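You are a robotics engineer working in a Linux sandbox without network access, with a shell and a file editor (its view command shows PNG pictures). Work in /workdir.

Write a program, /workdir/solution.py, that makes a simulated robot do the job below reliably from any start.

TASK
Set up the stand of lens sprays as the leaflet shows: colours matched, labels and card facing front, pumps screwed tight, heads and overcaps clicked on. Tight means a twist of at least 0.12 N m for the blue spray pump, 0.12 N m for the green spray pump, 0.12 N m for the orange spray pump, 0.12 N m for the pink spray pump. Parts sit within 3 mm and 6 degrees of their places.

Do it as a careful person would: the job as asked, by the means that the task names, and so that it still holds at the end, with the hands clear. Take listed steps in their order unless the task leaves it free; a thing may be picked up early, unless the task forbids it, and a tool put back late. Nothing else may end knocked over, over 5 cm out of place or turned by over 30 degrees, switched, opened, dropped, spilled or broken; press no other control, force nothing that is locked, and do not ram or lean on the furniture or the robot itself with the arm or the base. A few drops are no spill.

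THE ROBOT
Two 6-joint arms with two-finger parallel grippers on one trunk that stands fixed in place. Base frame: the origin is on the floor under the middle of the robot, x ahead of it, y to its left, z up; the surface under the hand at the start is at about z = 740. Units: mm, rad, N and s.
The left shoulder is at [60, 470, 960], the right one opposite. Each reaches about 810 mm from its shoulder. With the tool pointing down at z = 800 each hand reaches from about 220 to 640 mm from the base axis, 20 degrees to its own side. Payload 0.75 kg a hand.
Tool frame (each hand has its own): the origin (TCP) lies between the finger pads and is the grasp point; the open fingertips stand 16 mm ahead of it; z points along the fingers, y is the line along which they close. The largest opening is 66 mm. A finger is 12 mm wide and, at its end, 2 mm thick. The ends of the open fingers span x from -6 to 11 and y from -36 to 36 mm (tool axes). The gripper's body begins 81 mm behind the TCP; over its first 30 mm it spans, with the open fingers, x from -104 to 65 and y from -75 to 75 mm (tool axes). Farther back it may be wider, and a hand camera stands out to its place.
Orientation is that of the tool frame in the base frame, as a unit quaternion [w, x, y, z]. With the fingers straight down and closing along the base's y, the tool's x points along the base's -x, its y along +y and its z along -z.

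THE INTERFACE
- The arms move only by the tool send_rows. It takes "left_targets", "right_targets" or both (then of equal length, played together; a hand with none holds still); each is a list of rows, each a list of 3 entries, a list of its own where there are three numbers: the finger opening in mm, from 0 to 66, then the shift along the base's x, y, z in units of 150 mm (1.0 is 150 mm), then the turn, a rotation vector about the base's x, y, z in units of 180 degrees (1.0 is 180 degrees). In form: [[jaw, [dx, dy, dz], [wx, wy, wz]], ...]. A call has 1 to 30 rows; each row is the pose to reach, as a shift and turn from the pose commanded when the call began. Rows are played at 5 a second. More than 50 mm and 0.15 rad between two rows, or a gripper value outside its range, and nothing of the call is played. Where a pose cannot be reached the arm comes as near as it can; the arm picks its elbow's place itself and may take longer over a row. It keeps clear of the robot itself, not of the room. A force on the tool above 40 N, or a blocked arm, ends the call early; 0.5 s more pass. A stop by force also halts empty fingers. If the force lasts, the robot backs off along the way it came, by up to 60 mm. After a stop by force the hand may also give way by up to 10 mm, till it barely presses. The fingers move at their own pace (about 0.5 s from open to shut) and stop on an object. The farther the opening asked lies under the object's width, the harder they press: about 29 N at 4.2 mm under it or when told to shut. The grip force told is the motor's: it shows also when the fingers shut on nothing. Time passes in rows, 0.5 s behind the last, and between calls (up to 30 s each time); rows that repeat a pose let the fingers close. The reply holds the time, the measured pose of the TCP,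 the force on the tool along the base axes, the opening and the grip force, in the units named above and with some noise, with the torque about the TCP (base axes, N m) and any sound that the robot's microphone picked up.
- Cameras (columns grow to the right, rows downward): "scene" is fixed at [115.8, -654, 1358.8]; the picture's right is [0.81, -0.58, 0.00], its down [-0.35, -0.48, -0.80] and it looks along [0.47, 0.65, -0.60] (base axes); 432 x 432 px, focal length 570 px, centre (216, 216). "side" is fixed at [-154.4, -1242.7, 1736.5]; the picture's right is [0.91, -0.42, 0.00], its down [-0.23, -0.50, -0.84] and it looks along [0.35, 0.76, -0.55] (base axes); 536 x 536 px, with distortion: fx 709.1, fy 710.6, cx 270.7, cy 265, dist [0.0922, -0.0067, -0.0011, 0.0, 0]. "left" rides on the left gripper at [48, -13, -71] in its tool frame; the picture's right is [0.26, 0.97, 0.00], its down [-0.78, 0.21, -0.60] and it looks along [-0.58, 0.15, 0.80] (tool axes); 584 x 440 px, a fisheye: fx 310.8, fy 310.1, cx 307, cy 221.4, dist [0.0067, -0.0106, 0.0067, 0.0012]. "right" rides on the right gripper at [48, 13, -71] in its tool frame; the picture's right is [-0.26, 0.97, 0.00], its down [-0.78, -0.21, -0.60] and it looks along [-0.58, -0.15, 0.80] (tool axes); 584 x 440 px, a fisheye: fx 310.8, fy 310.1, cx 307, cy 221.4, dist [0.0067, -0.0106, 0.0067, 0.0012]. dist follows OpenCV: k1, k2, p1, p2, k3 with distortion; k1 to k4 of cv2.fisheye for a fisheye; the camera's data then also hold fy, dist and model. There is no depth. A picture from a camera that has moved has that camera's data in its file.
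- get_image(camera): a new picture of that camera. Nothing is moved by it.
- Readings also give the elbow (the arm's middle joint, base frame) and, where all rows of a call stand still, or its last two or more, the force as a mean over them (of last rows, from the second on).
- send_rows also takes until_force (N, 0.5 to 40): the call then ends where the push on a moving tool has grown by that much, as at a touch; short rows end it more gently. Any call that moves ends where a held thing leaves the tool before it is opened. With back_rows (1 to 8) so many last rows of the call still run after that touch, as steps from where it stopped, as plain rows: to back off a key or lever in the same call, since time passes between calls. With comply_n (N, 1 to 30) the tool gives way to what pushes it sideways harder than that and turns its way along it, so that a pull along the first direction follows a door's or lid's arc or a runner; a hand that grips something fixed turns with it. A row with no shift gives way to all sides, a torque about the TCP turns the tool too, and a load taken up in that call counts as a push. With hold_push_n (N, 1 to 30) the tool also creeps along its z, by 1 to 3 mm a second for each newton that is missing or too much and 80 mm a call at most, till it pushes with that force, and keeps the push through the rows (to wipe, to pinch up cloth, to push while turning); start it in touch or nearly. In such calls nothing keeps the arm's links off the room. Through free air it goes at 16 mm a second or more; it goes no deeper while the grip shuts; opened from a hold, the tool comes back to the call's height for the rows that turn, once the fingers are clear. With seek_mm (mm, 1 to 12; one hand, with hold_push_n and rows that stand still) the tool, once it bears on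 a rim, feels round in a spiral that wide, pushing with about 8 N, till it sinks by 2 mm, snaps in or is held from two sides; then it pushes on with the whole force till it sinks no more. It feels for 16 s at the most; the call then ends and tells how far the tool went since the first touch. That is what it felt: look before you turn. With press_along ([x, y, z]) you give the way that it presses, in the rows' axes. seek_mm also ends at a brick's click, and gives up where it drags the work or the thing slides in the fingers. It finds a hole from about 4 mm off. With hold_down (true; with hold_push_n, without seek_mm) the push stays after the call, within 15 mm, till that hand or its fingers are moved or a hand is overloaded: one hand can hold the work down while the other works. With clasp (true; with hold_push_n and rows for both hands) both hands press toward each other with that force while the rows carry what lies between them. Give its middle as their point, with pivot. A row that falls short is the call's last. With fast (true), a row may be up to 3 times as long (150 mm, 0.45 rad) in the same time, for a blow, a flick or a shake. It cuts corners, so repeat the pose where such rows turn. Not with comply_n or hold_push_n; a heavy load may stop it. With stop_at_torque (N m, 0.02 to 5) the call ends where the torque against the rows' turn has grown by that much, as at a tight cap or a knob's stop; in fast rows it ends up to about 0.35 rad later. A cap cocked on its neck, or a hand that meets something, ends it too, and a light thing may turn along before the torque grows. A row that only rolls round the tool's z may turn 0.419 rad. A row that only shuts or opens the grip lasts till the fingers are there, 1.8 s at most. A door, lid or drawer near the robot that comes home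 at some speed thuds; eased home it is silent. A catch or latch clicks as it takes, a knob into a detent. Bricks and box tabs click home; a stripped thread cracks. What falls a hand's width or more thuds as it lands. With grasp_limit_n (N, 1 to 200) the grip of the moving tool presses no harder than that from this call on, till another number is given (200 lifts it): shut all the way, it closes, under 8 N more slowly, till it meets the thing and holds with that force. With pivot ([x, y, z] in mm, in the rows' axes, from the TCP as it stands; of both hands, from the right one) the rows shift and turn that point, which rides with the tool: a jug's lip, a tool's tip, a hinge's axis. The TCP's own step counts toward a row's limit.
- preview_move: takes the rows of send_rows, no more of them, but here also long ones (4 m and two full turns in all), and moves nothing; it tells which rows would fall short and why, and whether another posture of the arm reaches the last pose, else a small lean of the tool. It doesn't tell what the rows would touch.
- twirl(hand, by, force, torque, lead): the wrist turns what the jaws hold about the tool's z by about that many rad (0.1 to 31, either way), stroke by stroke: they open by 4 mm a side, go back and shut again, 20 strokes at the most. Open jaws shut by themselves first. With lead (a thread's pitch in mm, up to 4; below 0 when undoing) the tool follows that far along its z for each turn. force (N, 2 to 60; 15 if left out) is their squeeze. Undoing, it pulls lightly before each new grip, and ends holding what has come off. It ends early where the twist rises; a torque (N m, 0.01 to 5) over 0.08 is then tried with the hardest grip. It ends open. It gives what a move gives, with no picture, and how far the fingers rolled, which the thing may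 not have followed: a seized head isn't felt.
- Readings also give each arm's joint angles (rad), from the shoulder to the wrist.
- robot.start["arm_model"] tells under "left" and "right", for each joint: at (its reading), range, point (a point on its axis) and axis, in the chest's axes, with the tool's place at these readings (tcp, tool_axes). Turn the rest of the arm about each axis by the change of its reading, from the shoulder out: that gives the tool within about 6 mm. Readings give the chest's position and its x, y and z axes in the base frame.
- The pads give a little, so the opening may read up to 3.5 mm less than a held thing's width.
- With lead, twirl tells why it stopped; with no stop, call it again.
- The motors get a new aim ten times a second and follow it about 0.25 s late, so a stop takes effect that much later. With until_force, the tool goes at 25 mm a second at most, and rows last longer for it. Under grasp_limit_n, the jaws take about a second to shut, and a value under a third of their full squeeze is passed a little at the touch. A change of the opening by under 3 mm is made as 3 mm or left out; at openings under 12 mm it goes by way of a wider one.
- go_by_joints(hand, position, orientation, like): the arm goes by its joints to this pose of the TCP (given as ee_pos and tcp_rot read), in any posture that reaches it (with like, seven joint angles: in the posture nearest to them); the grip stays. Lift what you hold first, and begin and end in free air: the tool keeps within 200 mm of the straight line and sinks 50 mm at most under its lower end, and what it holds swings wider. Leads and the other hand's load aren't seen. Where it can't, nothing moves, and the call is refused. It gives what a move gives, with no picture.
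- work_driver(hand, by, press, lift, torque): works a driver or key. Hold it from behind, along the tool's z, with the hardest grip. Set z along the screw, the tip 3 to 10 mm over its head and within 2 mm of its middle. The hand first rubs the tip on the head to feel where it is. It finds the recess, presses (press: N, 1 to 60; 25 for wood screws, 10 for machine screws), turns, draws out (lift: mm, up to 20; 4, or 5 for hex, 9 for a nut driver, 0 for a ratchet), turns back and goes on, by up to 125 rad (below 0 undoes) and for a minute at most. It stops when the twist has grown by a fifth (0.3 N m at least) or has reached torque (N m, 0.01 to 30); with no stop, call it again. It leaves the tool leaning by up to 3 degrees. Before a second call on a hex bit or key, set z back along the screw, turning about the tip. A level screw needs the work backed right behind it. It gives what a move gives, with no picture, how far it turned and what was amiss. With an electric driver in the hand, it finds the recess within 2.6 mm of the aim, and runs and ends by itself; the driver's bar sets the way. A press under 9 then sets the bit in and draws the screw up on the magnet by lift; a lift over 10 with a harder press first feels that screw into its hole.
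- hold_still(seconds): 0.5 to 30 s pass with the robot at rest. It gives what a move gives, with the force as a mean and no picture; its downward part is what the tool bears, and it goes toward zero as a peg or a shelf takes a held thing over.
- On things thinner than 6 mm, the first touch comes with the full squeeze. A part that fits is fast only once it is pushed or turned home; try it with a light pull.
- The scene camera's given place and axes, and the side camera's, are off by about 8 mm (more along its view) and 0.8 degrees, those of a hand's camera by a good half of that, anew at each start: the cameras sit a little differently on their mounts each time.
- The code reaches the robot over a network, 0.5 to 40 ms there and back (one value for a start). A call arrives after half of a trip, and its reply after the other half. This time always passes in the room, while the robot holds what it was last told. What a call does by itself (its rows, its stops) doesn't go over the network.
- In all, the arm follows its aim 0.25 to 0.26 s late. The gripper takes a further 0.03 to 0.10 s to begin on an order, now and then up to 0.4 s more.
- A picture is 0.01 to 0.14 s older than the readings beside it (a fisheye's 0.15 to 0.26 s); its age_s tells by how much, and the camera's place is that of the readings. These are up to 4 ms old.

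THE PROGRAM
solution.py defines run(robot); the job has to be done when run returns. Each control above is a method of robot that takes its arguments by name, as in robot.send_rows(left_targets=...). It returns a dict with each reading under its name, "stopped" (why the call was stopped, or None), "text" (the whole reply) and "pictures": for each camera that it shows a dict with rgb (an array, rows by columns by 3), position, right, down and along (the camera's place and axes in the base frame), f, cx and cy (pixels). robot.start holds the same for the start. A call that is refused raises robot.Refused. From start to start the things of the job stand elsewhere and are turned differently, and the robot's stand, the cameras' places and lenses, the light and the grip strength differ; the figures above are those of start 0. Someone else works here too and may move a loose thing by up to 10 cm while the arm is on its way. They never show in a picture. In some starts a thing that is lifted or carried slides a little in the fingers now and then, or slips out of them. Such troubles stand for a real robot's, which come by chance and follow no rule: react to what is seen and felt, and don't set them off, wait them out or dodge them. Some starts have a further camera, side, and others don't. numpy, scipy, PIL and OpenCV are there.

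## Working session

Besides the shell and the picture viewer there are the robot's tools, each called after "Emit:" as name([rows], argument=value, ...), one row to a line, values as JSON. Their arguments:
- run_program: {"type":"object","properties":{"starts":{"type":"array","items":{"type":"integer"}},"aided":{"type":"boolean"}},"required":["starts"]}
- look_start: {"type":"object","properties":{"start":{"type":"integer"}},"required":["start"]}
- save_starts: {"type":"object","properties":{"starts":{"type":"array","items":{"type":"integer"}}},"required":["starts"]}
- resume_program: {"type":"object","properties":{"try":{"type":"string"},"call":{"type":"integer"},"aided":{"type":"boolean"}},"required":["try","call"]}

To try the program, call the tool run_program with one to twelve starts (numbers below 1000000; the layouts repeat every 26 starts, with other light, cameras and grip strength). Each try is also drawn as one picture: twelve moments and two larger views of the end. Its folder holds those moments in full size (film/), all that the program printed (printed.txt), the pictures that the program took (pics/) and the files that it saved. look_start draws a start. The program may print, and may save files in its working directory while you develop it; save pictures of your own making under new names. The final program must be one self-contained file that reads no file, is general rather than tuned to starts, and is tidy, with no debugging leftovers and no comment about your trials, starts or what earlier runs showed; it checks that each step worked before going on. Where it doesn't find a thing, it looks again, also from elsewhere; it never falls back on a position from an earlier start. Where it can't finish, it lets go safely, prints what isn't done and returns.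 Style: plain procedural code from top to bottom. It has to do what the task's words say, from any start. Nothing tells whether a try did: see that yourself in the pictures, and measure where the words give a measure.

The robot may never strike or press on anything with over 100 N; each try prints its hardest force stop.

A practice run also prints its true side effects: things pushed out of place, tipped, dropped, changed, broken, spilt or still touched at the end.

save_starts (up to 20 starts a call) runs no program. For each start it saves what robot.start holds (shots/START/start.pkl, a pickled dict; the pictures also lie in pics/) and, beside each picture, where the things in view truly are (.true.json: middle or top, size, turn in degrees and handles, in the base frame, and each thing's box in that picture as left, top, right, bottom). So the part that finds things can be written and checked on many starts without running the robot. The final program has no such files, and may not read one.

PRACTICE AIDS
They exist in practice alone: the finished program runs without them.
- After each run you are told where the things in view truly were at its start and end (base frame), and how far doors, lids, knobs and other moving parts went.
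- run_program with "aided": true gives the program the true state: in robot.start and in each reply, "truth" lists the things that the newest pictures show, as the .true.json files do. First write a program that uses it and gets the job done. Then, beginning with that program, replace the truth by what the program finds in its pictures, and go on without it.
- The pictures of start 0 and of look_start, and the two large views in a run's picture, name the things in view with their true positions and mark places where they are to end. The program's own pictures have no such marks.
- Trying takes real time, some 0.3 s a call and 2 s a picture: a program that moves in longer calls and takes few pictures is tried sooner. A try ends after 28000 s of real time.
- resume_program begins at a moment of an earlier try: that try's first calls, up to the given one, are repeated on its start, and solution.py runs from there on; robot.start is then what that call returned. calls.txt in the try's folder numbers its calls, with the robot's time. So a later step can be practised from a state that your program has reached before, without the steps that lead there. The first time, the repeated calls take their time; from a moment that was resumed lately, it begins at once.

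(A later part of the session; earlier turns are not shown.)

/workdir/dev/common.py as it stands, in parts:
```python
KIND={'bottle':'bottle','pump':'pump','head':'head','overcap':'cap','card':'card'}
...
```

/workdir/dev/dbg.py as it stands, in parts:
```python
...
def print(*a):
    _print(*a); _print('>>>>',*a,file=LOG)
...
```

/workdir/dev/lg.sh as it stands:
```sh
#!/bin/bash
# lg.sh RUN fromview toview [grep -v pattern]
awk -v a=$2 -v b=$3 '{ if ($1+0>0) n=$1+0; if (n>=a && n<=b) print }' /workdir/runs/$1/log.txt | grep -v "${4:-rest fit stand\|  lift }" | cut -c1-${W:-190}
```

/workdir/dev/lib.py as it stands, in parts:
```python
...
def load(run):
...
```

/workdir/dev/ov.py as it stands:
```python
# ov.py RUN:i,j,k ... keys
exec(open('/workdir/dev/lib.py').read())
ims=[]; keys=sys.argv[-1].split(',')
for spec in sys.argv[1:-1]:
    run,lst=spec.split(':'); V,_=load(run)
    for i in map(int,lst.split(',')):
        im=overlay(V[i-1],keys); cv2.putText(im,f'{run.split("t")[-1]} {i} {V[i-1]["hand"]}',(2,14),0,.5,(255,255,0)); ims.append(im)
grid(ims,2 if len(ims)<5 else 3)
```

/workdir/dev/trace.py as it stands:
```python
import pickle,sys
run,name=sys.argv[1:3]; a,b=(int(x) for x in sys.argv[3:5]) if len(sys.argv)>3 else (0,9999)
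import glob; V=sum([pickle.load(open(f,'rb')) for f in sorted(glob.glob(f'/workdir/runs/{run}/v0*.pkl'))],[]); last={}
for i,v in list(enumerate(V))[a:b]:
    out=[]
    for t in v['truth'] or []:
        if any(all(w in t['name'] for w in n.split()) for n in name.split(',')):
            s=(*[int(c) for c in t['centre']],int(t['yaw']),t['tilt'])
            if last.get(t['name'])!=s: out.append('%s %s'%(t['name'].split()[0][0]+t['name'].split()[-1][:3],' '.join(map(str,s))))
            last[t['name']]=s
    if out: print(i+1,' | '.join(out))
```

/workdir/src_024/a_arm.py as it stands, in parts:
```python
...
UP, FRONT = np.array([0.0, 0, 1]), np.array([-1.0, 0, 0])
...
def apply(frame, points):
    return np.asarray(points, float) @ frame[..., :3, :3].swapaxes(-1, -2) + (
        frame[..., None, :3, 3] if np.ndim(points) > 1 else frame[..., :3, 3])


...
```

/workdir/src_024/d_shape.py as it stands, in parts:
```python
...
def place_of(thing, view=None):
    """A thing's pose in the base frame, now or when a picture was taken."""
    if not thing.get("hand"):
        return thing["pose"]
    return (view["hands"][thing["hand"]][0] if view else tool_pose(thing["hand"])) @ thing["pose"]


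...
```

```bash
cd /workdir && W=170 dev/lg.sh 024_start51 48 79 '  lift ' ; python3 dev/trace.py 024_start51 "green bottle,blue bottle,stand" 48 80
```

```text
  48 RESULT blue bottle [0.08 1.45 0.72] 0.43 [0.67 0.56]
  48 MARK bottle_green 169
  48 PLAN green bottle ([('left', (70.5), [([-4.0, 55.0], '', 3.4), ([-45.0, 55.0], '', 3.5)])], 0)
  49 rest fit green bottle 0.49 [0.1  0.65 1.24] 1.5
  50 rest fit green bottle 0.5 [ 0.02 -1.02  0.54] -0.35
  51 rest fit green bottle 0.48 [-0.29  0.35  0.31] 0.01
  51     desc (0.8)3.0/-0.4 (2.0)0.0/2.5 (1.6)0.0/-0.2 (1.7)0.0/0.5 (0.9)0.0/0.1 (1.4)0.0/-0.0 (1.3)0.0/-0.1 (1.3)0.0/-0.3 (1.5)0.9/2.0 [-1.14  0.86] -1.1 
  51 width 16.8 17.6
  52 held fit green bottle [0.5  0.41 0.36 0.41 0.21 0.2  0.21 0.21] [ 1.49 -0.48 -0.21] [ 0.56  0.78 -0.11]
  53 held fit green bottle [0.47 0.39 0.32 0.32 0.18 0.15 0.16 0.15] [-0.45  0.01 -0.35] [ 0.21 -1.17  0.67]
  53 rest fit stand 0.67 [ 0.94 -0.53 -0.46] 0.17
  54 WATCHED True
  55 held fit green bottle [0.5  0.41 0.42 0.42 0.18 0.18 0.19 0.2 ] [ 0.76 -0.08 -0.24] [-0.07  0.83 -0.44]
  55 rest fit stand 0.6 [ 0.74 -0.29  0.16] -0.13
  56 rest fit stand 0.56 [-2.2   1.77 -1.01] -0.35
  56   side 0.56 [ 0.83 -0.89 -1.44] angle 69.73 depth 1.86 rest 0.0
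  56     desc (1.3)4.0/1.4 (1.1)4.0/2.5 (1.4)4.0/7.4 (0.8)0.0/-0.2 (0.7)0.0/-0.5 (2.9)0.0/0.7 (2.6)0.0/0.6 (1.5)0.0/0.0 (1.1)0.0/0.1 (1.0)0.0/-0.0 [-0.73 -0.6 ] 19.6 
  57 held fit green bottle [0.54 0.45 0.43 0.45 0.14 0.14 0.2  0.18] [-1.98 -0.55  0.79] [ 0.55 -2.46  0.35]
  57 rest fit stand 0.6 [-0.07  0.03  0.31] 0.06
  58 rest fit stand 0.54 [-2.01  1.73 -1.22] -0.4
  58   side 0.54 [-0.11 -0.45 -0.13] angle 66.58 depth 2.23 rest -0.1
  58   MISS green bottle [ 0.66 -2.62] 19.65 [-0.86 -0.6  -0.35]
  58     desc (2.7)0.0/0.8 [ 0.21 -0.31] 18.8 
  59 held fit green bottle [0.54 0.44 0.44 0.44 0.15 0.2  0.2  0.15] [-1.28 -0.8   0.4 ] [ 0.81 -1.35  0.22]
  59 rest fit stand 0.55 [ 0.2   1.23 -0.38] -0.19
  60 rest fit stand 0.54 [-2.23  0.52 -0.8 ] -0.21
  60   side 0.54 [ 0.37 -0.24 -0.31] angle 66.63 depth 2.73 rest 0.16
  60   MISS green bottle [ 0.42 -3.14] 19.36 [-1.9  -0.77 -0.63]
  60     desc  [ 0.42 -3.14] 19.4 
  61 held fit green bottle [0.54 0.44 0.45 0.44 0.16 0.22 0.17 0.16] [-1.23 -0.72  0.72] [ 1.06 -1.17  0.17]
  61 rest fit stand 0.59 [-0.33 -1.44  0.81] 0.19
  62 rest fit stand 0.53 [-1.85  1.94 -1.37] -0.39
  62   side 0.53 [-0.76 -0.07  0.6 ] angle 66.84 depth 2.13 rest -0.26
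  62   MISS green bottle [ 1.11 -3.02] 19.13 [-3.3  -1.06 -1.35]
  62     desc (2.3)4.0/2.4 (4.0)3.9/-0.4 (1.9)4.0/7.3 (3.4)0.0/-0.3 (1.5)0.0/-0.1 (0.6)0.0/1.7 [2.29 0.24] 19.3 
  63 held fit green bottle [0.56] [-1.74  0.4   1.09] [-0.25 -1.52  0.95]
  63 rest fit stand 0.57 [ 0.09 -0.14 -0.76] -0.02
  64 rest fit stand 0.57 [-1.68  1.99 -0.44] -0.37
  64   side 0.5 [-0.95 -1.88 -0.58] angle 64.08 depth 3.57 rest -0.76
  64   MISS green bottle [ 4.73 -1.1 ] 19.08 [-0.27 -1.87 -0.92]
  64     desc  [ 4.73 -1.1 ] 19.1 
  65 held fit green bottle [0.55 0.45 0.45 0.45 0.19 0.22 0.19 0.19] [-0.19  0.29  0.2 ] [-0.28  0.04  0.03]
  65 rest fit stand 0.57 [0.1  0.15 0.68] -0.04
  66 rest fit stand 0.57 [-1.78  1.83 -0.94] -0.33
  66   side 0.5 [-1.64 -1.19  1.34] angle 63.43 depth 2.99 rest -0.36
  66   MISS green bottle [ 4.77 -1.11] 18.77 [-0.07 -2.03 -0.81]
  66     desc (4.9)4.0/0.2 (5.0)4.0/0.2 (2.7)4.0/-0.3 [ 5.07 -2.83] 18.8 STOP
  67 held fit green bottle [0.56 0.46 0.24 0.46 0.22 0.22 0.2  0.21] [-1.32  1.24  0.74] [-0.32 -1.43  1.59]
  67 rest fit stand 0.54 [ 1.08 -1.95  1.06] 0.56
  68 rest fit stand 0.57 [-2.81  3.74 -1.56] -0.84
  68   side 0.48 [-0.12 -1.08  1.51] angle 63.25 depth 2.73 rest 0.95
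  68   DOWN green bottle [ 5.94 -0.55 18.2 ] [-1.9, 2.2, 6.4]
  68     RUB 10 18.2 5.1,-0.7,17.9 1.9,1.0,17.5 -0.4,2.0,17.6 0.4,1.3,17.6 1.4,0.2,17.4 0.7,0.9,17.2 0.5,0.5,17.4 1.8,-1.3,17.4 1.9,-1.2,17.5 -0.9,0.9,16.9 -3.6,3.4,16.6 
  68     desc (4.9)4.0/-0.1 (3.8)4.0/-0.1 (1.6)4.0/0.1 [-1.7   0.46] 16.7 STOP
  69 held fit green bottle [0.3  0.27 0.22 0.22 0.22 0.21 0.23 0.23] [ 1.23  0.39 -0.34] [-0.74  2.62 -1.5 ]
  69 rest fit stand 0.57 [-0.97  2.08 -0.35] -0.85
  70 rest fit stand 0.56 [-1.8   1.59 -0.99] -0.03
  70   side 0.15 [ 2.08 -0.86  0.5 ] angle 63.38 depth 2.73 rest 2.12
  70   DOWN green bottle [-1.63 -1.08 17.14] [-6.6, 9.3, 13.8]
  70     desc (4.3)4.0/5.5 (2.6)4.0/-1.6 (1.4)4.0/1.2 (1.3)4.0/2.5 (2.7)4.0/8.5 (2.0)4.0/-1.3 (2.0)4.0/8.6 (5.0)0.0/-2.3 (1.2)3.0/3.1 (3.2)0.0/-1.4 (2.5)0.0/2.0 (1.1)0.0/
  71 held fit green bottle [0.34 0.49 0.24 0.26 0.19 0.23 0.15 0.17] [-8.9  -0.02  2.26] [  5.17 -10.25  12.39]
  71 rest fit stand 0.59 [-1.17 -1.1   0.49] 0.04
  72 rest fit stand 0.58 [-0.78  2.61 -0.98] -0.11
  72   side 0.58 [-1.68 -1.03 -0.06] angle 65.96 depth 2.93 rest -1.18
  72   MISS green bottle [ 5.43 -2.57] 23.03 [ -5.15  -7.95 -13.4 ]
>>>> green bottle: the green bottle cannot be brought to its place as it is held
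  72 TROUBLE stand_bottle 282
  73 rest fit stand 0.65 [ 0.99  1.37 -1.03] 0.16
  74 held fit green bottle [0.65] [-0.12 -0.04  0.41] [ 0.15 -0.12  0.27]
  74 rest fit stand 0.58 [-0.04 -0.1   0.4 ] -0.12
>>>> green bottle: the green bottle cannot be brought to its place as it is held
  74 TROUBLE stand_bottle 287
  75 held fit green bottle [0.62] [-1.22 -0.22  1.07] [ 1.49 -0.18  3.03]
  75     desc (4.3)3.0/4.3 (2.3)0.0/-0.9 (0.9)2.3/-0.2 (2.7)2.5/5.0 (1.1)3.0/2.0 (2.4)3.0/1.0 (1.2)3.0/0.1 (1.3)3.0/0.0 [ 0.61 -0.65] 0.4 STOP
  76 rest fit green bottle 0.58 [-1.2   0.5  -0.25] -0.61
  77 rest fit stand 0.67 [ 0.5   3.02 -1.43] -0.19
  78 inspect green bottle [423.85 102.98 782.73] [ 1.   -0.01  0.  ] 1.0 [-1.    0.01 -0.  ] ((0.0), (0.0))
  79 inspect green bottle [424.02 102.82 781.8 ] [ 1.   -0.02  0.  ] 1.0 [-1.    0.02 -0.  ] ((0.0), (0.0))
  79 rest fit green bottle 0.69 [ 0.02  0.   -0.05] -0.05
  79 PLAN green bottle ([('left', (50.0), [([-1.0, 60.0], '', 0.0), ([-90.0, 60.0], '', 0.0)])], 0)
49 bbot 511 8 796 -90 0 | gbot 594 126 786 -48 0
52 gbot 594 126 825 -48 0
53 gbot 492 -30 848 -91 2
54 gbot 510 -51 830 -91 1
57 gbot 510 -53 818 -91 1
59 gbot 510 -52 817 -92 3
63 gbot 513 -52 817 -92 2
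67 gbot 514 -53 817 -93 3
69 gbot 511 -52 816 -97 6
71 gbot 510 -51 821 -104 9
72 gbot 510 -52 821 -104 9
73 gbot 510 -51 829 -104 9
74 gbot 493 -26 840 -91 1
75 gbot 424 104 809 -93 1
76 gbot 424 105 786 -91 0
```

```bash
cd /workdir && W=150 dev/lg.sh 024_start51 123 146 '  lift ' ; python3 dev/trace.py 024_start51 "bottle,stand" 120 250 | cut -c1-150
```

```text
 123 RESULT orange bottle [ 0.03 -0.79  0.87] -0.41 [0.7 0.6]
 123 MARK bottle_pink 497
 123 PLAN pink bottle ([('left', (50.0), [([100.0, 60.0], '', 0.0), ([-0.0, 60.0], '', 0.0)]), ('right', (50.0), [([-0.0, 60.0], '', 0.0), ([89.0, 60.
 124 rest fit pink bottle 0.56 [ 0.76  0.03 -0.57] 1.85
 125 rest fit pink bottle 0.62 [-0.55 -1.04  0.44] -0.82
 126 rest fit pink bottle 0.62 [ 0.16  0.05 -0.11] -0.03
 126     desc (2.3)3.8/4.2 (1.5)0.0/1.4 (1.2)0.0/0.3 (1.1)0.0/0.4 [ 0.38 -0.08] -0.5 
 126 width 33.2 18.2
 127 held fit pink bottle [0.6] [-0.71 -0.21  0.56] [-0.08 -2.   -0.  ]
 128 held fit pink bottle [0.4  0.33] [0.12 0.22 0.11] [-0.44 -0.65 -0.05]
 128     desc (3.2)3.0/2.9 (0.1)3.0/3.2 (2.5)0.0/-0.5 (0.1)1.7/1.7 (1.5)3.0/5.1 (1.5)3.0/0.7 (1.9)3.0/0.0 (2.0)3.0/0.2 [1.62 0.98] -0.0 STOP
 129 rest fit pink bottle 0.6 [-1.12 -0.24  0.04] -2.32
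 129 PLAN pink bottle ([('right', (50.0), [([-2.0, 60.0], '', 0.0), ([89.0, 60.0], '', 0.0)])], 0)
 130 rest fit pink bottle 0.59 [ 0.22  3.   -0.52] -0.38
 131 rest fit pink bottle 0.57 [-1.09 -0.27 -1.44] 0.28
 132 rest fit pink bottle 0.58 [0.02 0.12 0.25] -0.05
 132     desc (2.7)0.0/0.0 (1.0)0.0/0.0 (0.9)0.0/-0.4 (1.0)0.0/0.2 (1.2)0.0/0.6 (1.7)0.0/0.2 (1.8)0.0/0.1 [-1.02 -0.97] 0.1 
 132 width 33.5 18.7
 133 held fit pink bottle [0.42 0.33] [-0.97  0.29  0.14] [-0.19 -1.    0.35]
 134 held fit pink bottle [0.68] [ 0.39  0.18 -0.08] [0.07 0.24 0.24]
 134 rest fit stand 0.54 [-0.43 -4.87 -2.68] -0.32
 135 WATCHED True
 136 held fit pink bottle [0.64] [-0.01  0.15  0.02] [-0.17  0.01 -0.13]
 136 rest fit stand 0.51 [ 0.45 -0.25  1.04] 0.15
 137 rest fit stand 0.14 [ 2.68 -2.45  1.77] 0.23
 137   side 0.14 [-0.93  2.51 -0.3 ] angle 84.1 depth 0.0 rest -0.85
 137     desc (0.7)4.0/0.8 (0.6)4.0/2.7 (1.4)4.0/5.2 (2.8)0.0/3.5 (2.1)0.0/-0.3 (1.1)0.0/-0.6 (1.8)0.0/0.2 (1.5)0.0/0.6 (2.4)0.0/-1.0 (1.2)0.0/1.0 [-0
 138 held fit pink bottle [0.62] [-0.28 -0.12  0.18] [-0.18 -0.17 -0.24]
 138 rest fit stand 0.48 [-1.6   1.05 -3.12] 0.79
 139 rest fit stand 0.15 [1.57 3.38 2.49] -0.47
 139   side 0.15 [ 0.55 -3.05 -1.5 ] angle 80.63 depth 0.0 rest 2.3
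 139   MISS pink bottle [-0.58 -2.04] 23.23 [-0.34  0.57  0.47]
 139     desc (2.1)0.0/-0.8 (2.3)0.0/0.1 [ 0.31 -0.13] 23.9 
 140 held fit pink bottle [0.61] [ 0.46  0.3  -0.2 ] [-0.    0.14 -0.01]
 140 rest fit stand 0.48 [1.23 0.62 0.77] -0.49
 141 rest fit stand 0.27 [-0.23  4.9   1.27] 0.08
 141   side 0.27 [ 1.52 -4.49  0.18] angle 79.74 depth 0.0 rest 1.75
 141   MISS pink bottle [ 0.18 -1.1 ] 21.87 [ 0.01  0.36 -0.05]
 141     desc (1.1)0.0/0.4 (0.6)0.0/-0.2 (0.6)0.0/-0.2 (1.1)0.0/0.0 (0.8)0.0/0.0 (0.6)0.0/0.0 (0.6)0.0/0.9 (0.8)4.0/0.0 (0.9)4.0/-0.0 (0.4)4.0/1.1 [-0
 142 held fit pink bottle [0.59] [ 1.33 -0.52 -1.15] [ 0.25  2.15 -0.26]
 142 rest fit stand 0.5 [ 0.64  1.28 -0.76] -0.09
 143 rest fit stand 0.27 [-0.66  3.59  1.25] -0.0
 143   side 0.27 [ 2.33 -3.31  0.34] angle 78.99 depth 0.0 rest 0.44
 143   DOWN pink bottle [-0.17 -0.4  20.35] [-5.0, -0.9, 8.2]
 143     RUB 16 20.3 -0.3,-0.2,20.4 -0.3,0.4,20.3 -0.4,0.4,20.3 -0.5,0.4,20.3 -0.8,0.1,20.3 -0.8,-0.1,20.3 -0.9,-0.2,20.3 -0.7,0.0,20.3 -0.1,0.4,20.4 
 143     desc (2.4)4.0/0.2 (2.7)4.0/2.1 (5.4)4.0/2.9 (8.6)4.0/2.7 (11.0)4.0/2.0 (12.6)4.0/10.4 (10.8)3.5/0.9 (9.7)2.6/0.5 (9.9)2.1/0.1 (9.7)2.0/0.2 (9
 143   DOWN pink bottle [-1.08  9.81 -4.59] [-9.1, -1.2, 20.8]
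 143     desc (1.6)4.0/2.3 (0.9)4.0/-0.4 (0.1)4.0/2.6 (0.3)4.0/5.2 (3.1)0.0/2.1 (1.4)0.0/-0.1 (0.8)0.0/-0.5 (1.2)0.0/0.1 (0.5)0.0/2.9 [-1.95 -1.49] 19
 144 held fit pink bottle [0.1  0.16] [ 6.27 -0.26 -6.04] [ 0.68 10.25 -0.08]
 144 rest fit stand 0.32 [-1.94 -2.08 -2.67] 0.46
 145 rest fit stand 0.26 [ 1.51 -2.52  2.19] 0.11
 145   side 0.19 [ 0.97  2.33 -0.75] angle 81.36 depth 0.0 rest -1.67
 145   MISS pink bottle [-1.89 -8.3 ] 23.14 [-10.62   0.31  -0.45]
 145     desc (2.5)4.0/3.0 (0.9)4.0/4.7 (0.8)3.2/3.9 (2.8)0.0/-0.3 (0.5)0.0/0.0 (0.5)0.0/-0.1 [-0.19  0.15] 23.1 
 146 held fit pink bottle [0.2  0.16] [ 0.47 -0.06  0.02] [-0.1   0.35 -0.21]
 146 rest fit stand 0.45 [-0.79 -1.97  1.89] -0.31
121 bbot 512 9 796 -90 0 | gbot 512 -50 796 -90 0 | obot 512 -110 796 -91 0 | pbot 437 203 786 -79 0
127 pbot 438 203 827 -79 0
128 pbot 380 0 810 179 2
129 pbot 380 1 786 178 0
133 pbot 381 1 825 178 0
134 pbot 513 -201 841 -91 1
135 pbot 510 -178 830 -90 1
138 pbot 511 -178 818 -90 1
140 pbot 512 -176 819 -90 1
141 pbot 511 -176 818 -90 1
142 pbot 511 -173 817 -91 3
144 bbot 510 0 796 -90 0 | gbot 510 -59 796 -90 0 | obot 510 -119 796 -90 0 | pbot 509 -177 824 -91 42
146 pbot 511 -176 825 -91 32
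147 pbot 510 -176 825 -91 32
148 pbot 508 -177 823 -90 32
149 pbot 507 -176 823 -90 32
150 pbot 509 -174 808 -90 41
152 gbot 510 -60 796 -90 0 | pbot 509 -169 803 -89 48
154 bbot 510 -1 796 -91 0 | gbot 509 -60 796 -91 0 | obot 508 -120 796 -91 0 | pbot 513 -175 829 -90 48
155 pbot 513 -176 829 -90 48
156 pbot 508 -176 826 -89 49
158 pbot 508 -177 827 -88 48
160 pbot 506 -170 803 -88 49
162 gbot 508 -60 796 -91 0 | obot 507 -120 796 -91 0 | pbot 508 -180 828 -89 46
164 bbot 509 -1 796 -91 0 | pbot 506 -171 804 -88 50
166 bbot 509 -3 796 -91 0 | gbot 507 -62 796 -91 0 | obot 506 -122 796 -91 0 | pbot 507 -177 830 -90 53
168 pbot 506 -179 831 -89 52
170 bbot 508 -3 796 -91 0 | obot 505 -123 796 -91 0 | pbot 506 -179 830 -90 55
172 obot 506 -122 796 -91 0 | pbot 506 -175 843 -90 51
173 pbot 510 -209 854 -90 51
174 pbot 504 -181 842 -91 52
177 pbot 505 -180 828 -91 52
179 pbot 504 -173 804 -90 51
180 pbot 504 -173 804 -90 50
181 pbot 507 -179 830 -89 50
182 pbot 508 -179 830 -90 50
183 pbot 507 -179 828 -90 51
185 pbot 507 -177 816 -91 54
187 bbot 509 -3 796 -91 0 | pbot 506 -172 813 -95 62
189 pbot 507 -176 831 -91 61
191 pbot 506 -174 829 -91 61
192 pbot 507 -174 829 -91 61
193 pbot 508 -176 829 -91 61
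195 pbot 506 -176 829 -90 61
197 pbot 508 -176 813 -90 64
199 obot 506 -121 797 -91 2 | pbot 505 -173 805 -153 56
207 obot 505 -121 797 -91 4 | pbot 507 -173 806 -168 60
```

```bash
cd /workdir && cat > dev/est.py <<'E'
# est.py RUN kind:colour,kind:colour from to : estimated minus true middle
exec(open('/workdir/dev/lib.py').read())
run=sys.argv[1]; keys=[tuple(k.split(':')) for k in sys.argv[2].split(',')]; a,b=map(int,sys.argv[3:5])
V,_=load(run); cz={'bottle':37,'pump':-10,'head':7,'cap':13.5,'card':85}
for i in range(a,b+1):
    v=V[i-1]; nxt=V[min(i,len(V)-1)]; out=[]
    for k,c in keys:
        t=v['things'].get((k,c or None))
        tr=[x for x in v['truth'] or [] if KIND.get(x['name'].split()[-1])==k and (not c or x['name'].startswith(c))]
        if t is None: out.append('-'); continue
        m=apply(place_of(t,v),cz[k]*UP)
        out.append('%s%s est %s'%(c[:1],k[:3],m.round(1))+(' err %s yaw %d tilt %d'%((m-tr[0]['centre']).round(1),tr[0]['yaw'],tr[0]['tilt']) if tr else ''))
    print(i,v['hand'][0],' | '.join(out))
E
python3 dev/est.py 024_start51 bottle:pink,bottle:orange 120 143; python3 dev/ov.py 024_start51:134,136,137,141 stand,bottle
```

```text
120 l pbot est [436.1 201.  789.6] err [-0.9 -2.   3.6] yaw -79 tilt 0 | obot est [ 509.7 -112.9  795.8] err [-1.3 -2.9 -0.2] yaw -91 tilt 0
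121 r pbot est [436.1 201.  789.6] err [-0.9 -2.   3.6] yaw -79 tilt 0 | obot est [ 510.  -112.6  795.9] err [-2.  -2.6 -0.1] yaw -91 tilt 0
122 r pbot est [436.1 201.  789.6] err [-0.9 -2.   3.6] yaw -79 tilt 0 | obot est [ 510.  -112.6  795.9] err [-2.  -2.6 -0.1] yaw -91 tilt 0
123 r pbot est [436.1 201.  789.6] err [-0.9 -2.   3.6] yaw -79 tilt 0 | obot est [ 509.6 -115.7  798.3] err [-2.4 -5.7  2.3] yaw -91 tilt 0
124 l pbot est [436.1 201.  789.6] err [-0.9 -2.   3.6] yaw -79 tilt 0 | obot est [ 509.6 -115.   797.4] err [-2.4 -5.   1.4] yaw -91 tilt 0
125 l pbot est [436.8 201.  789. ] err [-0.2 -2.   3. ] yaw -79 tilt 0 | obot est [ 509.6 -115.   797.4] err [-2.4 -5.   1.4] yaw -91 tilt 0
126 l pbot est [436.3 200.  789.5] err [-0.7 -3.   3.5] yaw -79 tilt 0 | obot est [ 509.6 -115.   797.4] err [-2.4 -5.   1.4] yaw -91 tilt 0
127 l pbot est [436.9 199.4 830.3] err [-1.1 -3.6  3.3] yaw -79 tilt 0 | obot est [ 509.6 -115.   797.4] err [-2.4 -5.   1.4] yaw -91 tilt 0
128 l pbot est [379.9  -2.  811.6] err [-0.1 -2.   1.6] yaw 179 tilt 2 | obot est [ 509.6 -115.   797.4] err [-2.4 -5.   1.4] yaw -91 tilt 0
129 l pbot est [380.8  -1.  788.6] err [ 0.8 -2.   2.6] yaw 178 tilt 0 | obot est [ 509.6 -115.   797.4] err [-2.4 -5.   1.4] yaw -91 tilt 0
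130 r pbot est [379.7  -1.2 788.6] err [-0.3 -2.2  2.6] yaw 178 tilt 0 | obot est [ 509.6 -115.   797.4] err [-2.4 -5.   1.4] yaw -91 tilt 0
131 r pbot est [379.9   1.8 788.1] err [-0.1  0.8  2.1] yaw 178 tilt 0 | obot est [ 509.6 -115.   797.4] err [-2.4 -5.   1.4] yaw -91 tilt 0
132 r pbot est [378.8   1.5 786.7] err [-1.2  0.5  0.7] yaw 178 tilt 0 | obot est [ 509.6 -115.   797.4] err [-2.4 -5.   1.4] yaw -91 tilt 0
133 r pbot est [380.    1.2 826.1] err [-1.   0.2  1.1] yaw 178 tilt 0 | obot est [ 509.6 -115.   797.4] err [-2.4 -5.   1.4] yaw -91 tilt 0
134 r pbot est [ 510.8 -203.6  841.1] err [-2.2 -2.6  0.1] yaw -91 tilt 1 | obot est [ 509.6 -115.   797.4] err [-2.4 -5.   1.4] yaw -91 tilt 0
135 l pbot est [ 508.3 -180.7  829.8] err [-1.7 -2.7 -0.2] yaw -90 tilt 1 | obot est [ 509.  -119.7  795.1] err [-3.  -9.7 -0.9] yaw -91 tilt 0
136 r pbot est [ 508.3 -180.7  829.8] err [-1.7 -2.7 -0.2] yaw -90 tilt 1 | obot est [ 509.  -119.7  795.1] err [-3.  -9.7 -0.9] yaw -91 tilt 0
137 l pbot est [ 508.2 -180.6  829.8] err [-1.8 -2.6 -0.2] yaw -90 tilt 1 | obot est [ 509.5 -120.   797.2] err [ -2.5 -10.    1.2] yaw -91 tilt 0
138 r pbot est [ 508.5 -180.9  817.7] err [-2.5 -2.9 -0.3] yaw -90 tilt 1 | obot est [ 509.5 -120.   797.2] err [ -2.5 -10.    1.2] yaw -91 tilt 0
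139 l pbot est [ 508.6 -180.7  817.7] err [-2.4 -2.7 -0.3] yaw -90 tilt 1 | obot est [ 508.3 -119.2  794.5] err [-3.7 -9.2 -1.5] yaw -91 tilt 0
140 r pbot est [ 509.7 -178.9  818.4] err [-2.3 -2.9 -0.6] yaw -90 tilt 1 | obot est [ 508.3 -119.2  794.5] err [-3.7 -9.2 -1.5] yaw -91 tilt 0
141 l pbot est [ 509.4 -179.4  818.4] err [-1.6 -3.4  0.4] yaw -90 tilt 1 | obot est [ 509.3 -118.5  796.5] err [-2.7 -8.5  0.5] yaw -91 tilt 0
142 r pbot est [ 508.5 -176.1  816.4] err [-2.5 -3.1 -0.6] yaw -91 tilt 3 | obot est [ 509.3 -118.5  796.5] err [-2.7 -8.5  0.5] yaw -91 tilt 0
143 l pbot est [ 508.8 -176.4  816.7] err [-2.2 -3.4 -0.3] yaw -91 tilt 3 | obot est [ 509.9 -117.2  796.4] err [-2.1 -7.2  0.4] yaw -91 tilt 0
```

View /tmp/m.png

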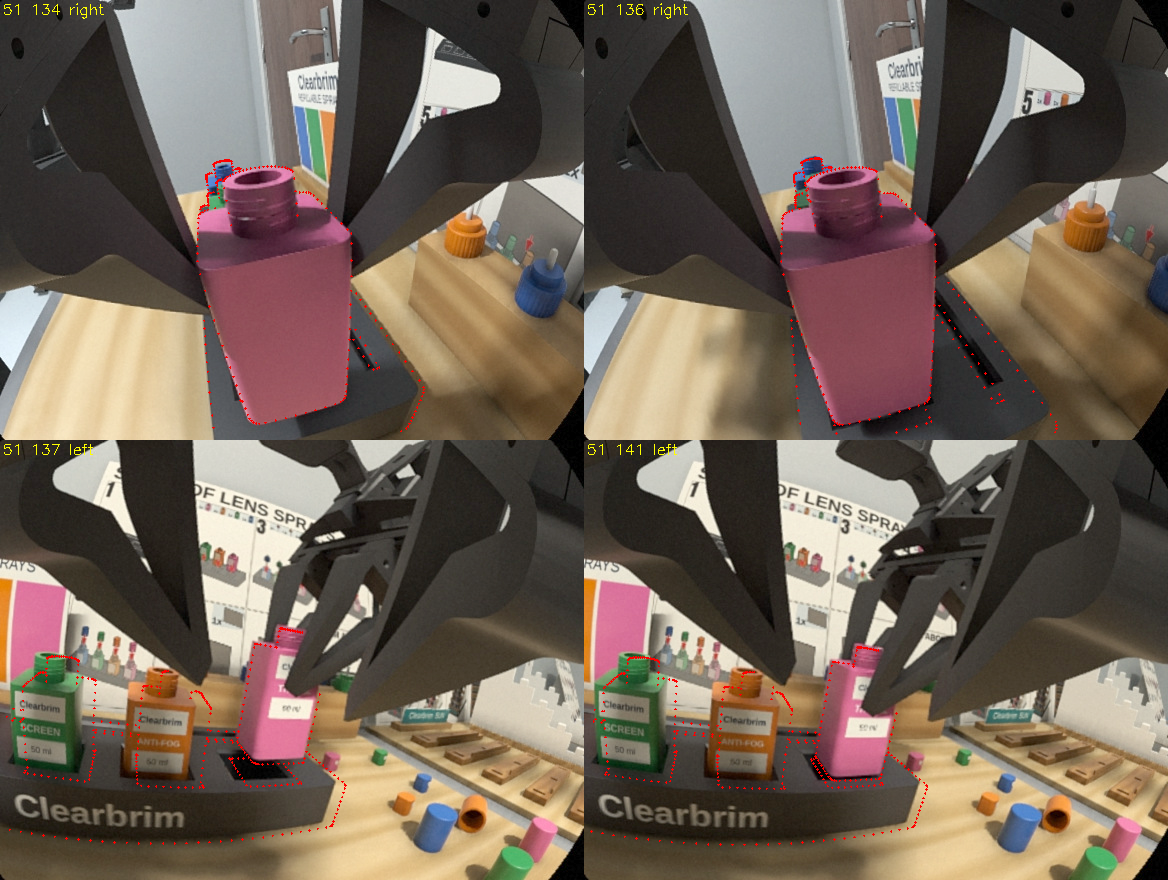

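```bash
cd /workdir && grep -n -E 'MARK|>>>>|TROUBLE' runs/024_start36/log.txt | tail -32 | head -16 | cut -c1-120; W=170 dev/lg.sh 024_start36 344 363; python3 dev/trace.py 024_start36 "orange overcap,orange bottle" 340 372
```

```text
998: 297 MARK head_pink 1694
1010: 301 MARK held_pink_head 1713
1060: 311 MARK cap_blue 1762
1073: 315 MARK held_blue_cap 1778
1143: 330 MARK cap_green 1835
1155: 333 MARK held_green_cap 1851
1227: 348 MARK cap_orange 1909
1240: 352 MARK held_orange_cap 1925
1283:>>>> orange cap: the orange cap is not seen in its place
1284: 362 TROUBLE click_on 1968
1298:>>>> orange cap: the orange cap is not found
1299: 372 TROUBLE click_on 1995
1313:>>>> orange cap: the orange cap is not found
1314: 383 TROUBLE click_on 2026
1328:>>>> orange cap: the orange cap is not found
1329: 394 TROUBLE click_on 2056
 344 rest fit green bottle 0.39 [ 0.14 -0.04  0.17] -0.42
 344 rest fit green pump 0.36 [ 0.03 -0.15  0.01] -0.0
 344 rest fit green cap 0.5 [-0.39 -0.07  0.31] -0.0
 345 rest fit green bottle 0.44 [0.45 0.01 0.11] -1.97
 345 rest fit green pump 0.38 [ 0.28 -0.12 -0.2 ] -0.0
 345 rest fit green cap 0.55 [ 0.79  0.12 -0.65] -0.0
 346 rest fit green bottle 0.44 [0.42 0.02 0.13] -2.25
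 346 rest fit green pump 0.37 [ 0.24 -0.12 -0.12] -0.0
 346 rest fit green cap 0.53 [ 0.46  0.04 -0.34] -0.0
 346     desc (0.6)2.9/3.0 (0.2)1.9/-0.0 (0.2)1.9/0.2 (0.6)1.7/-0.1 [1.19 1.28] 1.8 STOP
 346    press [ 0.64 -0.01 -0.28] [-1.3, -0.83, 8.71]
 346    press [ 0.58 -0.29 -0.78] [-0.03, 1.58, 12.26]
 346    press [ 0.51  0.05 -1.28] [-3.74, -4.29, 15.22]
 346   SAID heard: snap
 346    press [-0.26 -0.48 -1.99] [-2.83, -0.87, 20.64]
 348 rest fit green bottle 0.43 [0.14 0.09 0.04] -1.08
 348 rest fit green pump 0.37 [-0.06 -0.02  0.02] -0.0
 348 rest fit green cap 0.52 [-0.   -0.01  0.02] -0.0
 348 rest fit green bottle 0.4 [-0.04  0.11 -0.5 ] -1.63
 348 rest fit green pump 0.36 [ 0.09 -0.01 -0.2 ] -0.0
 348 rest fit green cap 0.51 [ 0.06 -0.   -0.13] -0.0
 348 RESULT green cap [-0.   -0.01  0.02] 0.62 [0.52 0.44]
 348 SNAPPED 1 0
 348 MARK cap_orange 1909
 348 PLAN orange cap ([('right', (15.0), [([-90.0, 60.0], '', 0.0), ([12.0, 60.0], '', 0.0)])], 0)
 349 rest fit orange cap 0.68 [-1.79 -2.24  0.51] 0.0
 350 rest fit orange cap 0.71 [ 2.62  1.62 -0.89] 0.0
 351 rest fit orange cap 0.69 [ 0.05 -0.1  -0.06] 0.0
 351     desc (2.2)0.0/0.9 (0.5)2.4/1.7 [ 0.29 -0.23] 0.7 
 351 width 20.9 33.0
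 352 held fit orange cap [0.62] [ 0.03  0.11 -0.68] [-0.32  0.47  0.07]
 352 MARK held_orange_cap 1925
 353 held fit orange cap [0.38 0.29] [ 0.4  -0.35 -0.28] [ 0.43  0.01 -0.35]
 353 rest fit orange bottle 0.42 [-0.99 -0.03  0.64] -0.55
 353 rest fit orange pump 0.29 [-0.18 -0.19  0.15] -0.0
 354 WATCHED True
 355 held fit orange cap [0.41 0.33] [ 0.17 -0.02 -0.14] [ 0.45 -0.03 -0.28]
 355 rest fit orange bottle 0.44 [-0.94  0.02  0.6 ] -0.38
 355 rest fit orange pump 0.34 [ 0.06  0.07 -0.23] -0.0
 356 rest fit orange bottle 0.41 [-0.27  0.35 -0.14] 0.99
 356 rest fit orange pump 0.31 [ 0.29 -0.02 -0.01] 0.0
 356   side 0.31 [-0.94 -1.13  0.32] angle 72.96 depth -1.07 rest 0.09
 356     desc (3.9)4.0/1.5 (1.6)4.0/1.5 (2.5)4.0/4.9 (0.9)4.0/5.1 (0.7)0.0/0.7 (1.3)0.0/-0.7 (1.4)0.0/-0.0 (2.1)0.0/0.5 (0.7)0.0/0.7 [0.3  0.19] 24.0 
 357 held fit orange cap [0.34 0.29] [-0.3   0.03  0.05] [ 0.1  -0.52 -0.15]
 357 rest fit orange bottle 0.44 [-1.04  0.09  0.72] -0.41
 357 rest fit orange pump 0.31 [ 0.2   0.04 -0.31] -0.0
 358 rest fit orange bottle 0.42 [-0.31  0.22 -0.06] 0.77
 358 rest fit orange pump 0.36 [ 0.33 -0.09  0.22] 0.0
 358   side 0.36 [-0.47 -0.18 -1.  ] angle 70.34 depth -0.96 rest 1.02
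 358   MISS orange cap [1.1  0.05] 24.66 [-0.81 -0.18 -0.2 ]
 358     desc (1.1)0.0/1.5 (1.5)0.0/-0.1 (1.6)0.0/0.0 (0.6)0.0/-0.2 (1.3)0.0/1.4 (0.6)0.0/-0.6 (0.3)4.0/0.5 (1.0)0.0/0.2 (1.1)4.0/3.5 (0.9)4.0/6.4 (1.6)4.0/2.3 (1.3)4.0/1
 359 held fit orange cap [0.29 0.24] [-0.23 -0.31 -0.37] [ 0.13  0.13 -0.16]
 359 rest fit orange bottle 0.49 [-0.73  0.26  0.72] -0.21
 359 rest fit orange pump 0.23 [ 0.2  -0.18  0.09] 0.0
 360 rest fit orange bottle 0.48 [ 0.04  0.29 -0.28] 0.58
 360 rest fit orange pump 0.2 [ 0.25 -0.02  0.02] -0.0
 360   side 0.2 [ 1.08 -0.05 -0.15] angle 66.99 depth -0.96 rest -0.46
 360   DOWN orange cap [2.01 0.28 4.91] [0.1, 2.1, 11.4]
 360   SAID heard: thud
 362 rest fit orange bottle 0.29 [-0.45  0.14  0.86] -0.19
 362 rest fit orange pump 0.09 [-0.06  0.05  0.01] 0.0
 362 rest fit orange cap 0.09 [ 0.02 -0.11 -0.14] 0.0
 362 rest fit orange bottle 0.3 [-0.46  0.13  0.76] -0.36
 362 rest fit orange pump 0.11 [-0.03 -0.   -0.02] -0.0
 362 rest fit orange cap 0.1 [-0.25 -1.14  0.84] -0.0
>>>> orange cap: the orange cap is not seen in its place
 362 TROUBLE click_on 1968
 363 rest fit orange bottle 0.0 [0. 0. 0.] 0.0
 363 rest fit orange pump 0.0 [0. 0. 0.] 0.0
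 363 rest fit orange cap 0.0 [0. 0. 0.] 0.0
 363 rest fit orange bottle 0.0 [0. 0. 0.] 0.0
 363 rest fit orange pump 0.0 [0. 0. 0.] 0.0
 363 rest fit orange cap 0.0 [0. 0. 0.] 0.0
 363 rest fit orange bottle 0.0 [0. 0. 0.] 0.0
 363 rest fit orange pump 0.0 [0. 0. 0.] 0.0
 363 rest fit orange cap 0.0 [0. 0. 0.] 0.0
>>>> orange cap: the orange cap is not found
341 obot 467 -62 796 -92 0 | oove 384 -285 762 -90 0
352 oove 384 -285 790 -90 0
353 oove 440 -59 893 -3 1
354 oove 464 -64 888 -3 1
357 oove 467 -61 873 -3 0
359 obot 467 -61 796 -93 0 | oove 470 -61 855 -3 0
360 oove 470 -60 855 -3 0
361 oove 211 -1 57 25 90
```

```bash
cd /workdir && cat > dev/calls.py <<'E'
# calls.py RUN fromview toview hand
import pickle,sys,glob,ast
run=sys.argv[1]; a,b=map(int,sys.argv[2:4]); hand=sys.argv[4]
V=sum([pickle.load(open(f,'rb')) for f in sorted(glob.glob(f'/workdir/runs/{run}/v0*.pkl'))],[])
T=pickle.load(open(f'/workdir/runs/{run}/texts.pkl','rb'))
for n in range(V[a-1]['call']-1,V[b-1]['call'] if b<=len(V) else len(T)):
    name,t=T[n]; r=dict(l.split(': ',1) for l in t.split('\n') if ': ' in l)
    extra=[l for l in t.split('\n') if not l.startswith(('stops so far','clock','left_','right_','chest','left joints','right joints'))]
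    print(n+1,name[:4],r.get('clock'),r.get(hand+'_ee_pos'),r.get(hand+'_wrist_force'),r.get(hand+'_grip_width'),r.get(hand+'_joint angles') if '-j' in sys.argv else '',' '.join(extra)[:80] if name!='get_image' else '')
E
python3 dev/calls.py 024_start36 359 362 right;python3 dev/calls.py 024_start36 360 361 left; python3 dev/ov.py 024_start36:359,360,361,362 cap
```

```text
1960 get_ None None None None  
1961 get_ None None None None  
1962 send 2457.0 [466.9, -57.8, 865.8] [-1.0, -0.5, 8.4] 20.9  
1963 send 2458.3 [467.2, -57.7, 866.1] [-4.8, -7.4, 3.6] 20.9  
1964 send 2459.7 [468.0, -56.5, 866.4] [-0.3, -0.1, 0.8] 33.1  
1965 send 2462.6 [448.2, -56.3, 917.1] [4.0, 5.6, -3.1] 33.1  heard: thud
1966 get_ None None None None  
1967 send 2464.3 [430.9, -55.6, 963.6] [0.7, 1.0, -4.5] 33.1  
1968 get_ None None None None  
1961 get_ None None None None  
1962 send 2457.0 [296.5, 432.6, 1012.3] [5.2, -1.3, 1.5] 30.4  
1963 send 2458.3 [296.4, 432.8, 1012.3] [5.1, -1.0, 0.4] 30.4  
1964 send 2459.7 [296.4, 432.8, 1012.2] [4.9, -0.2, 1.0] 30.4  
1965 send 2462.6 [296.4, 432.8, 1012.2] [4.5, -0.3, 1.3] 30.4  heard: thud
1966 get_ None None None None  
```

View /tmp/m.png

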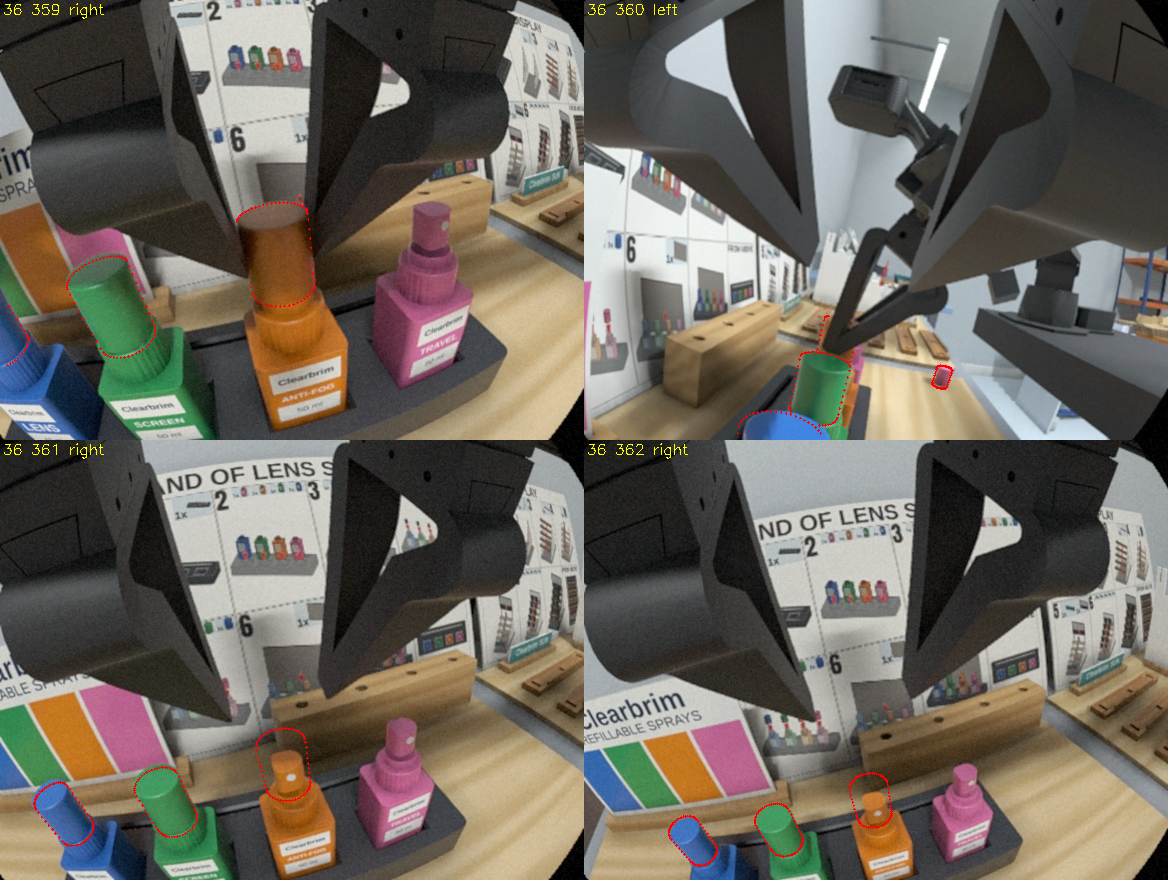

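```bash
cd /workdir && cat > dev/rel.py <<'E'
import pickle,sys,glob,re
import numpy as np
for d in sorted(glob.glob(f'/workdir/runs/{sys.argv[1]}_*')):
    V=sum([pickle.load(open(f,'rb')) for f in sorted(glob.glob(d+'/v0*.pkl'))],[]); L=open(d+'/log.txt').read().split('\n')
    def tr(i,col,kind):
        t=[x for x in V[i-1]['truth'] or [] if x['name'].startswith(col) and x['name'].endswith(kind)]
        return t[0] if t else None
    for l in L:
        m=re.match(r'\s*(\d+)\s+DOWN (\w+) cap (.*)',l)
        if m:
            i=int(m[1]); c=m[2]; out=[]
            for j in (i,i+1):
                t=tr(j,c,'overcap'); p=tr(j,c,'pump')
                if t and p: out.append('%s y%d t%d'%((np.array(t['centre'])-p['centre']-(0,0,39)).astype(int),t['yaw'],t['tilt']))
            print(d[-2:],i,c,m[3],' -> '.join(out))
E
python3 dev/rel.py 024
```

```text
26 368 blue [ 1.75 -0.72  5.38] [-2.1, 0.8, 7.6] [ 2 -1  6] y-175 t6 -> [0 0 1] y-172 t0
26 387 green [-0.07  1.53  4.39] [0.4, 1.4, 3.8] [0 1 5] y-135 t2 -> [ 0 -1  1] y-131 t0
26 406 orange [0.12 0.09 1.29] [2.0, 2.0, 5.3] [0 1 0] y44 t1 -> [0 0 1] y50 t0
26 427 pink [1.55 0.42 5.01] [-1.7, -2.0, 10.2] 
32 366 blue [1.11 1.19 4.77] [-1.4, -2.0, 6.2] [2 1 5] y-141 t0 -> [2 2 4] y-141 t2
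32 391 green [-0.4   0.    4.32] [1.0, 0.9, 2.7] [0 1 2] y-112 t1 -> [0 0 1] y-110 t0
32 410 orange [-0.57 -0.51  2.46] [-5.7, -4.3, 2.3] [0 0 2] y41 t3 -> [0 0 1] y41 t0
32 429 pink [1.19 0.21 3.91] [-1.8, -1.7, 7.4] 
35 308 blue [0.63 0.01 2.24] [1.6, 1.2, 3.0] [0 0 2] y-177 t2 -> [0 0 1] y179 t0
35 329 green [0.72 3.02 4.8 ] [-4.6, -6.5, 7.2] [0 3 5] y-141 t1 -> [0 0 1] y-131 t0
35 358 orange [0.73 0.6  2.47] [-0.1, 1.9, 2.5] [0 1 2] y-159 t1 -> [0 0 1] y-156 t0
35 377 pink [0.06 0.94 4.1 ] [1.7, 2.3, 2.3] 
36 323 blue [-0.79  1.58  4.97] [-4.1, -4.3, 7.1] [-1  2  5] y162 t1 -> [ 0 -1  1] y161 t0
36 341 green [-0.34 -0.5   5.7 ] [-0.9, 0.7, 7.0] [0 0 6] y-175 t6 -> [0 0 1] y-172 t0
36 360 orange [2.01 0.28 4.91] [0.1, 2.1, 11.4] [3 1 5] y-3 t0 -> [-256   60 -793] y25 t90
36 407 pink [-1.76  1.34  5.27] [0.8, 0.8, 2.8] 
38 301 blue [-1.36 -1.21 -2.68] [-3.1, -3.9, 1.8] [0 1 2] y163 t1 -> [0 0 1] y157 t0
38 325 green [0.72 1.75 4.89] [1.4, 0.7, 6.6] [1 2 5] y18 t1 -> [0 0 1] y21 t0
38 344 orange [ 0.07 -0.38  1.9 ] [-1.7, -0.4, 4.0] [0 0 2] y-3 t2 -> [0 0 1] y-1 t0
38 363 pink [1.68 1.9  5.04] [-3.0, -2.9, 7.6] 
41 395 blue [-0.89  1.06  1.9 ] [-6.5, 4.8, 3.6] [0 0 1] y131 t2 -> [0 0 1] y132 t0
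41 420 green [ 0.38 -0.    0.41] [-8.0, -6.4, 6.3] [0 0 1] y-147 t1 -> [0 0 1] y-147 t0
41 439 orange [1.81 0.48 5.45] [-2.4, -0.6, 7.5] [3 2 5] y30 t1 -> [9 2 2] y30 t22
41 506 pink [0.12 0.33 4.07] [-1.4, -1.8, 4.2] 
44 356 blue [ 1.62 -0.68  5.12] [-7.9, -7.0, 7.8] [1 0 5] y-95 t3 -> [0 0 1] y-68 t0
44 380 green [ 2.76 -0.35  4.95] [-0.6, -0.8, 8.3] [3 0 5] y163 t1 -> [0 0 1] y160 t0
44 399 orange [0.68 2.45 4.89] [-3.0, -2.6, 10.2] [1 2 5] y12 t2 -> [0 0 1] y16 t0
44 424 pink [1.38 1.57 5.16] [-0.6, 0.5, 7.7] 
45 340 blue [-1.53  0.4   4.84] [-6.2, -5.9, 7.1] [-1  1  5] y-135 t2 -> [0 0 1] y-137 t0
45 359 green [0.61 0.19 1.  ] [-3.2, -2.7, 2.0] [ 0 -1  1] y-135 t2 -> [0 0 1] y-136 t0
45 378 orange [0.73 2.32 4.97] [-1.2, -1.0, 6.8] [1 2 5] y-14 t1 -> [0 0 1] y-7 t0
45 397 pink [ 0.04 -0.27  1.43] [-2.1, -1.7, 2.5] 
46 365 blue [0.94 0.   1.63] [0.2, -1.2, 3.5] [1 0 2] y-46 t1 -> [0 0 1] y-48 t0
46 384 green [ 1.35 -2.85  4.36] [-0.1, 1.7, 10.2] [ 1 -2  4] y-90 t1 -> [ 0 -1  1] y-98 t0
46 405 orange [-0.42 -0.18  1.34] [-3.7, -5.2, 3.2] [0 0 1] y-159 t1 -> [0 0 1] y-159 t0
46 424 pink [-0.21 -0.49  4.16] [0.5, 1.0, 2.9] 
47 376 blue [ 2.39 -0.67  4.68] [-2.5, -3.0, 7.1] [3 0 5] y45 t1 -> [0 0 1] y45 t0
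47 395 green [0.39 2.76 4.74] [2.3, -0.8, 10.0] [2 3 5] y-89 t0 -> [0 0 1] y-78 t0
47 414 orange [0.25 0.13 2.95] [1.5, 2.7, 3.4] [0 1 2] y-30 t3 -> [0 0 1] y-30 t0
47 435 pink [1.1  1.73 4.24] [0.5, 1.9, 9.5] 
49 351 blue [-2.17 -3.88  0.02] [-2.1, -3.5, 2.7] [0 0 3] y164 t1 -> [0 1 1] y163 t0
49 370 green [-0.84 -0.26  1.5 ] [-2.3, -3.0, 3.5] [0 0 1] y-169 t1 -> [0 0 1] y-170 t0
49 395 orange [1.65 1.09 5.  ] [-5.2, 6.1, 9.5] [2 0 5] y73 t0 -> [0 0 1] y69 t0
49 418 pink [1.13 2.02 4.98] [-2.9, -2.9, 11.1] 
51 405 blue [-1.95  0.76  5.51] [-6.3, -7.5, 9.6] [-1  1  5] y59 t1 -> [0 0 1] y64 t0
51 433 green [1.08 0.73 4.79] [0.6, 2.3, 8.1] [1 1 5] y14 t1 -> [0 0 1] y20 t0
51 458 orange [ 0.11 -0.03  1.33] [-1.1, -0.5, 3.5] [ 0 -1  1] y169 t1 -> [ 0 -1  1] y169 t0
```

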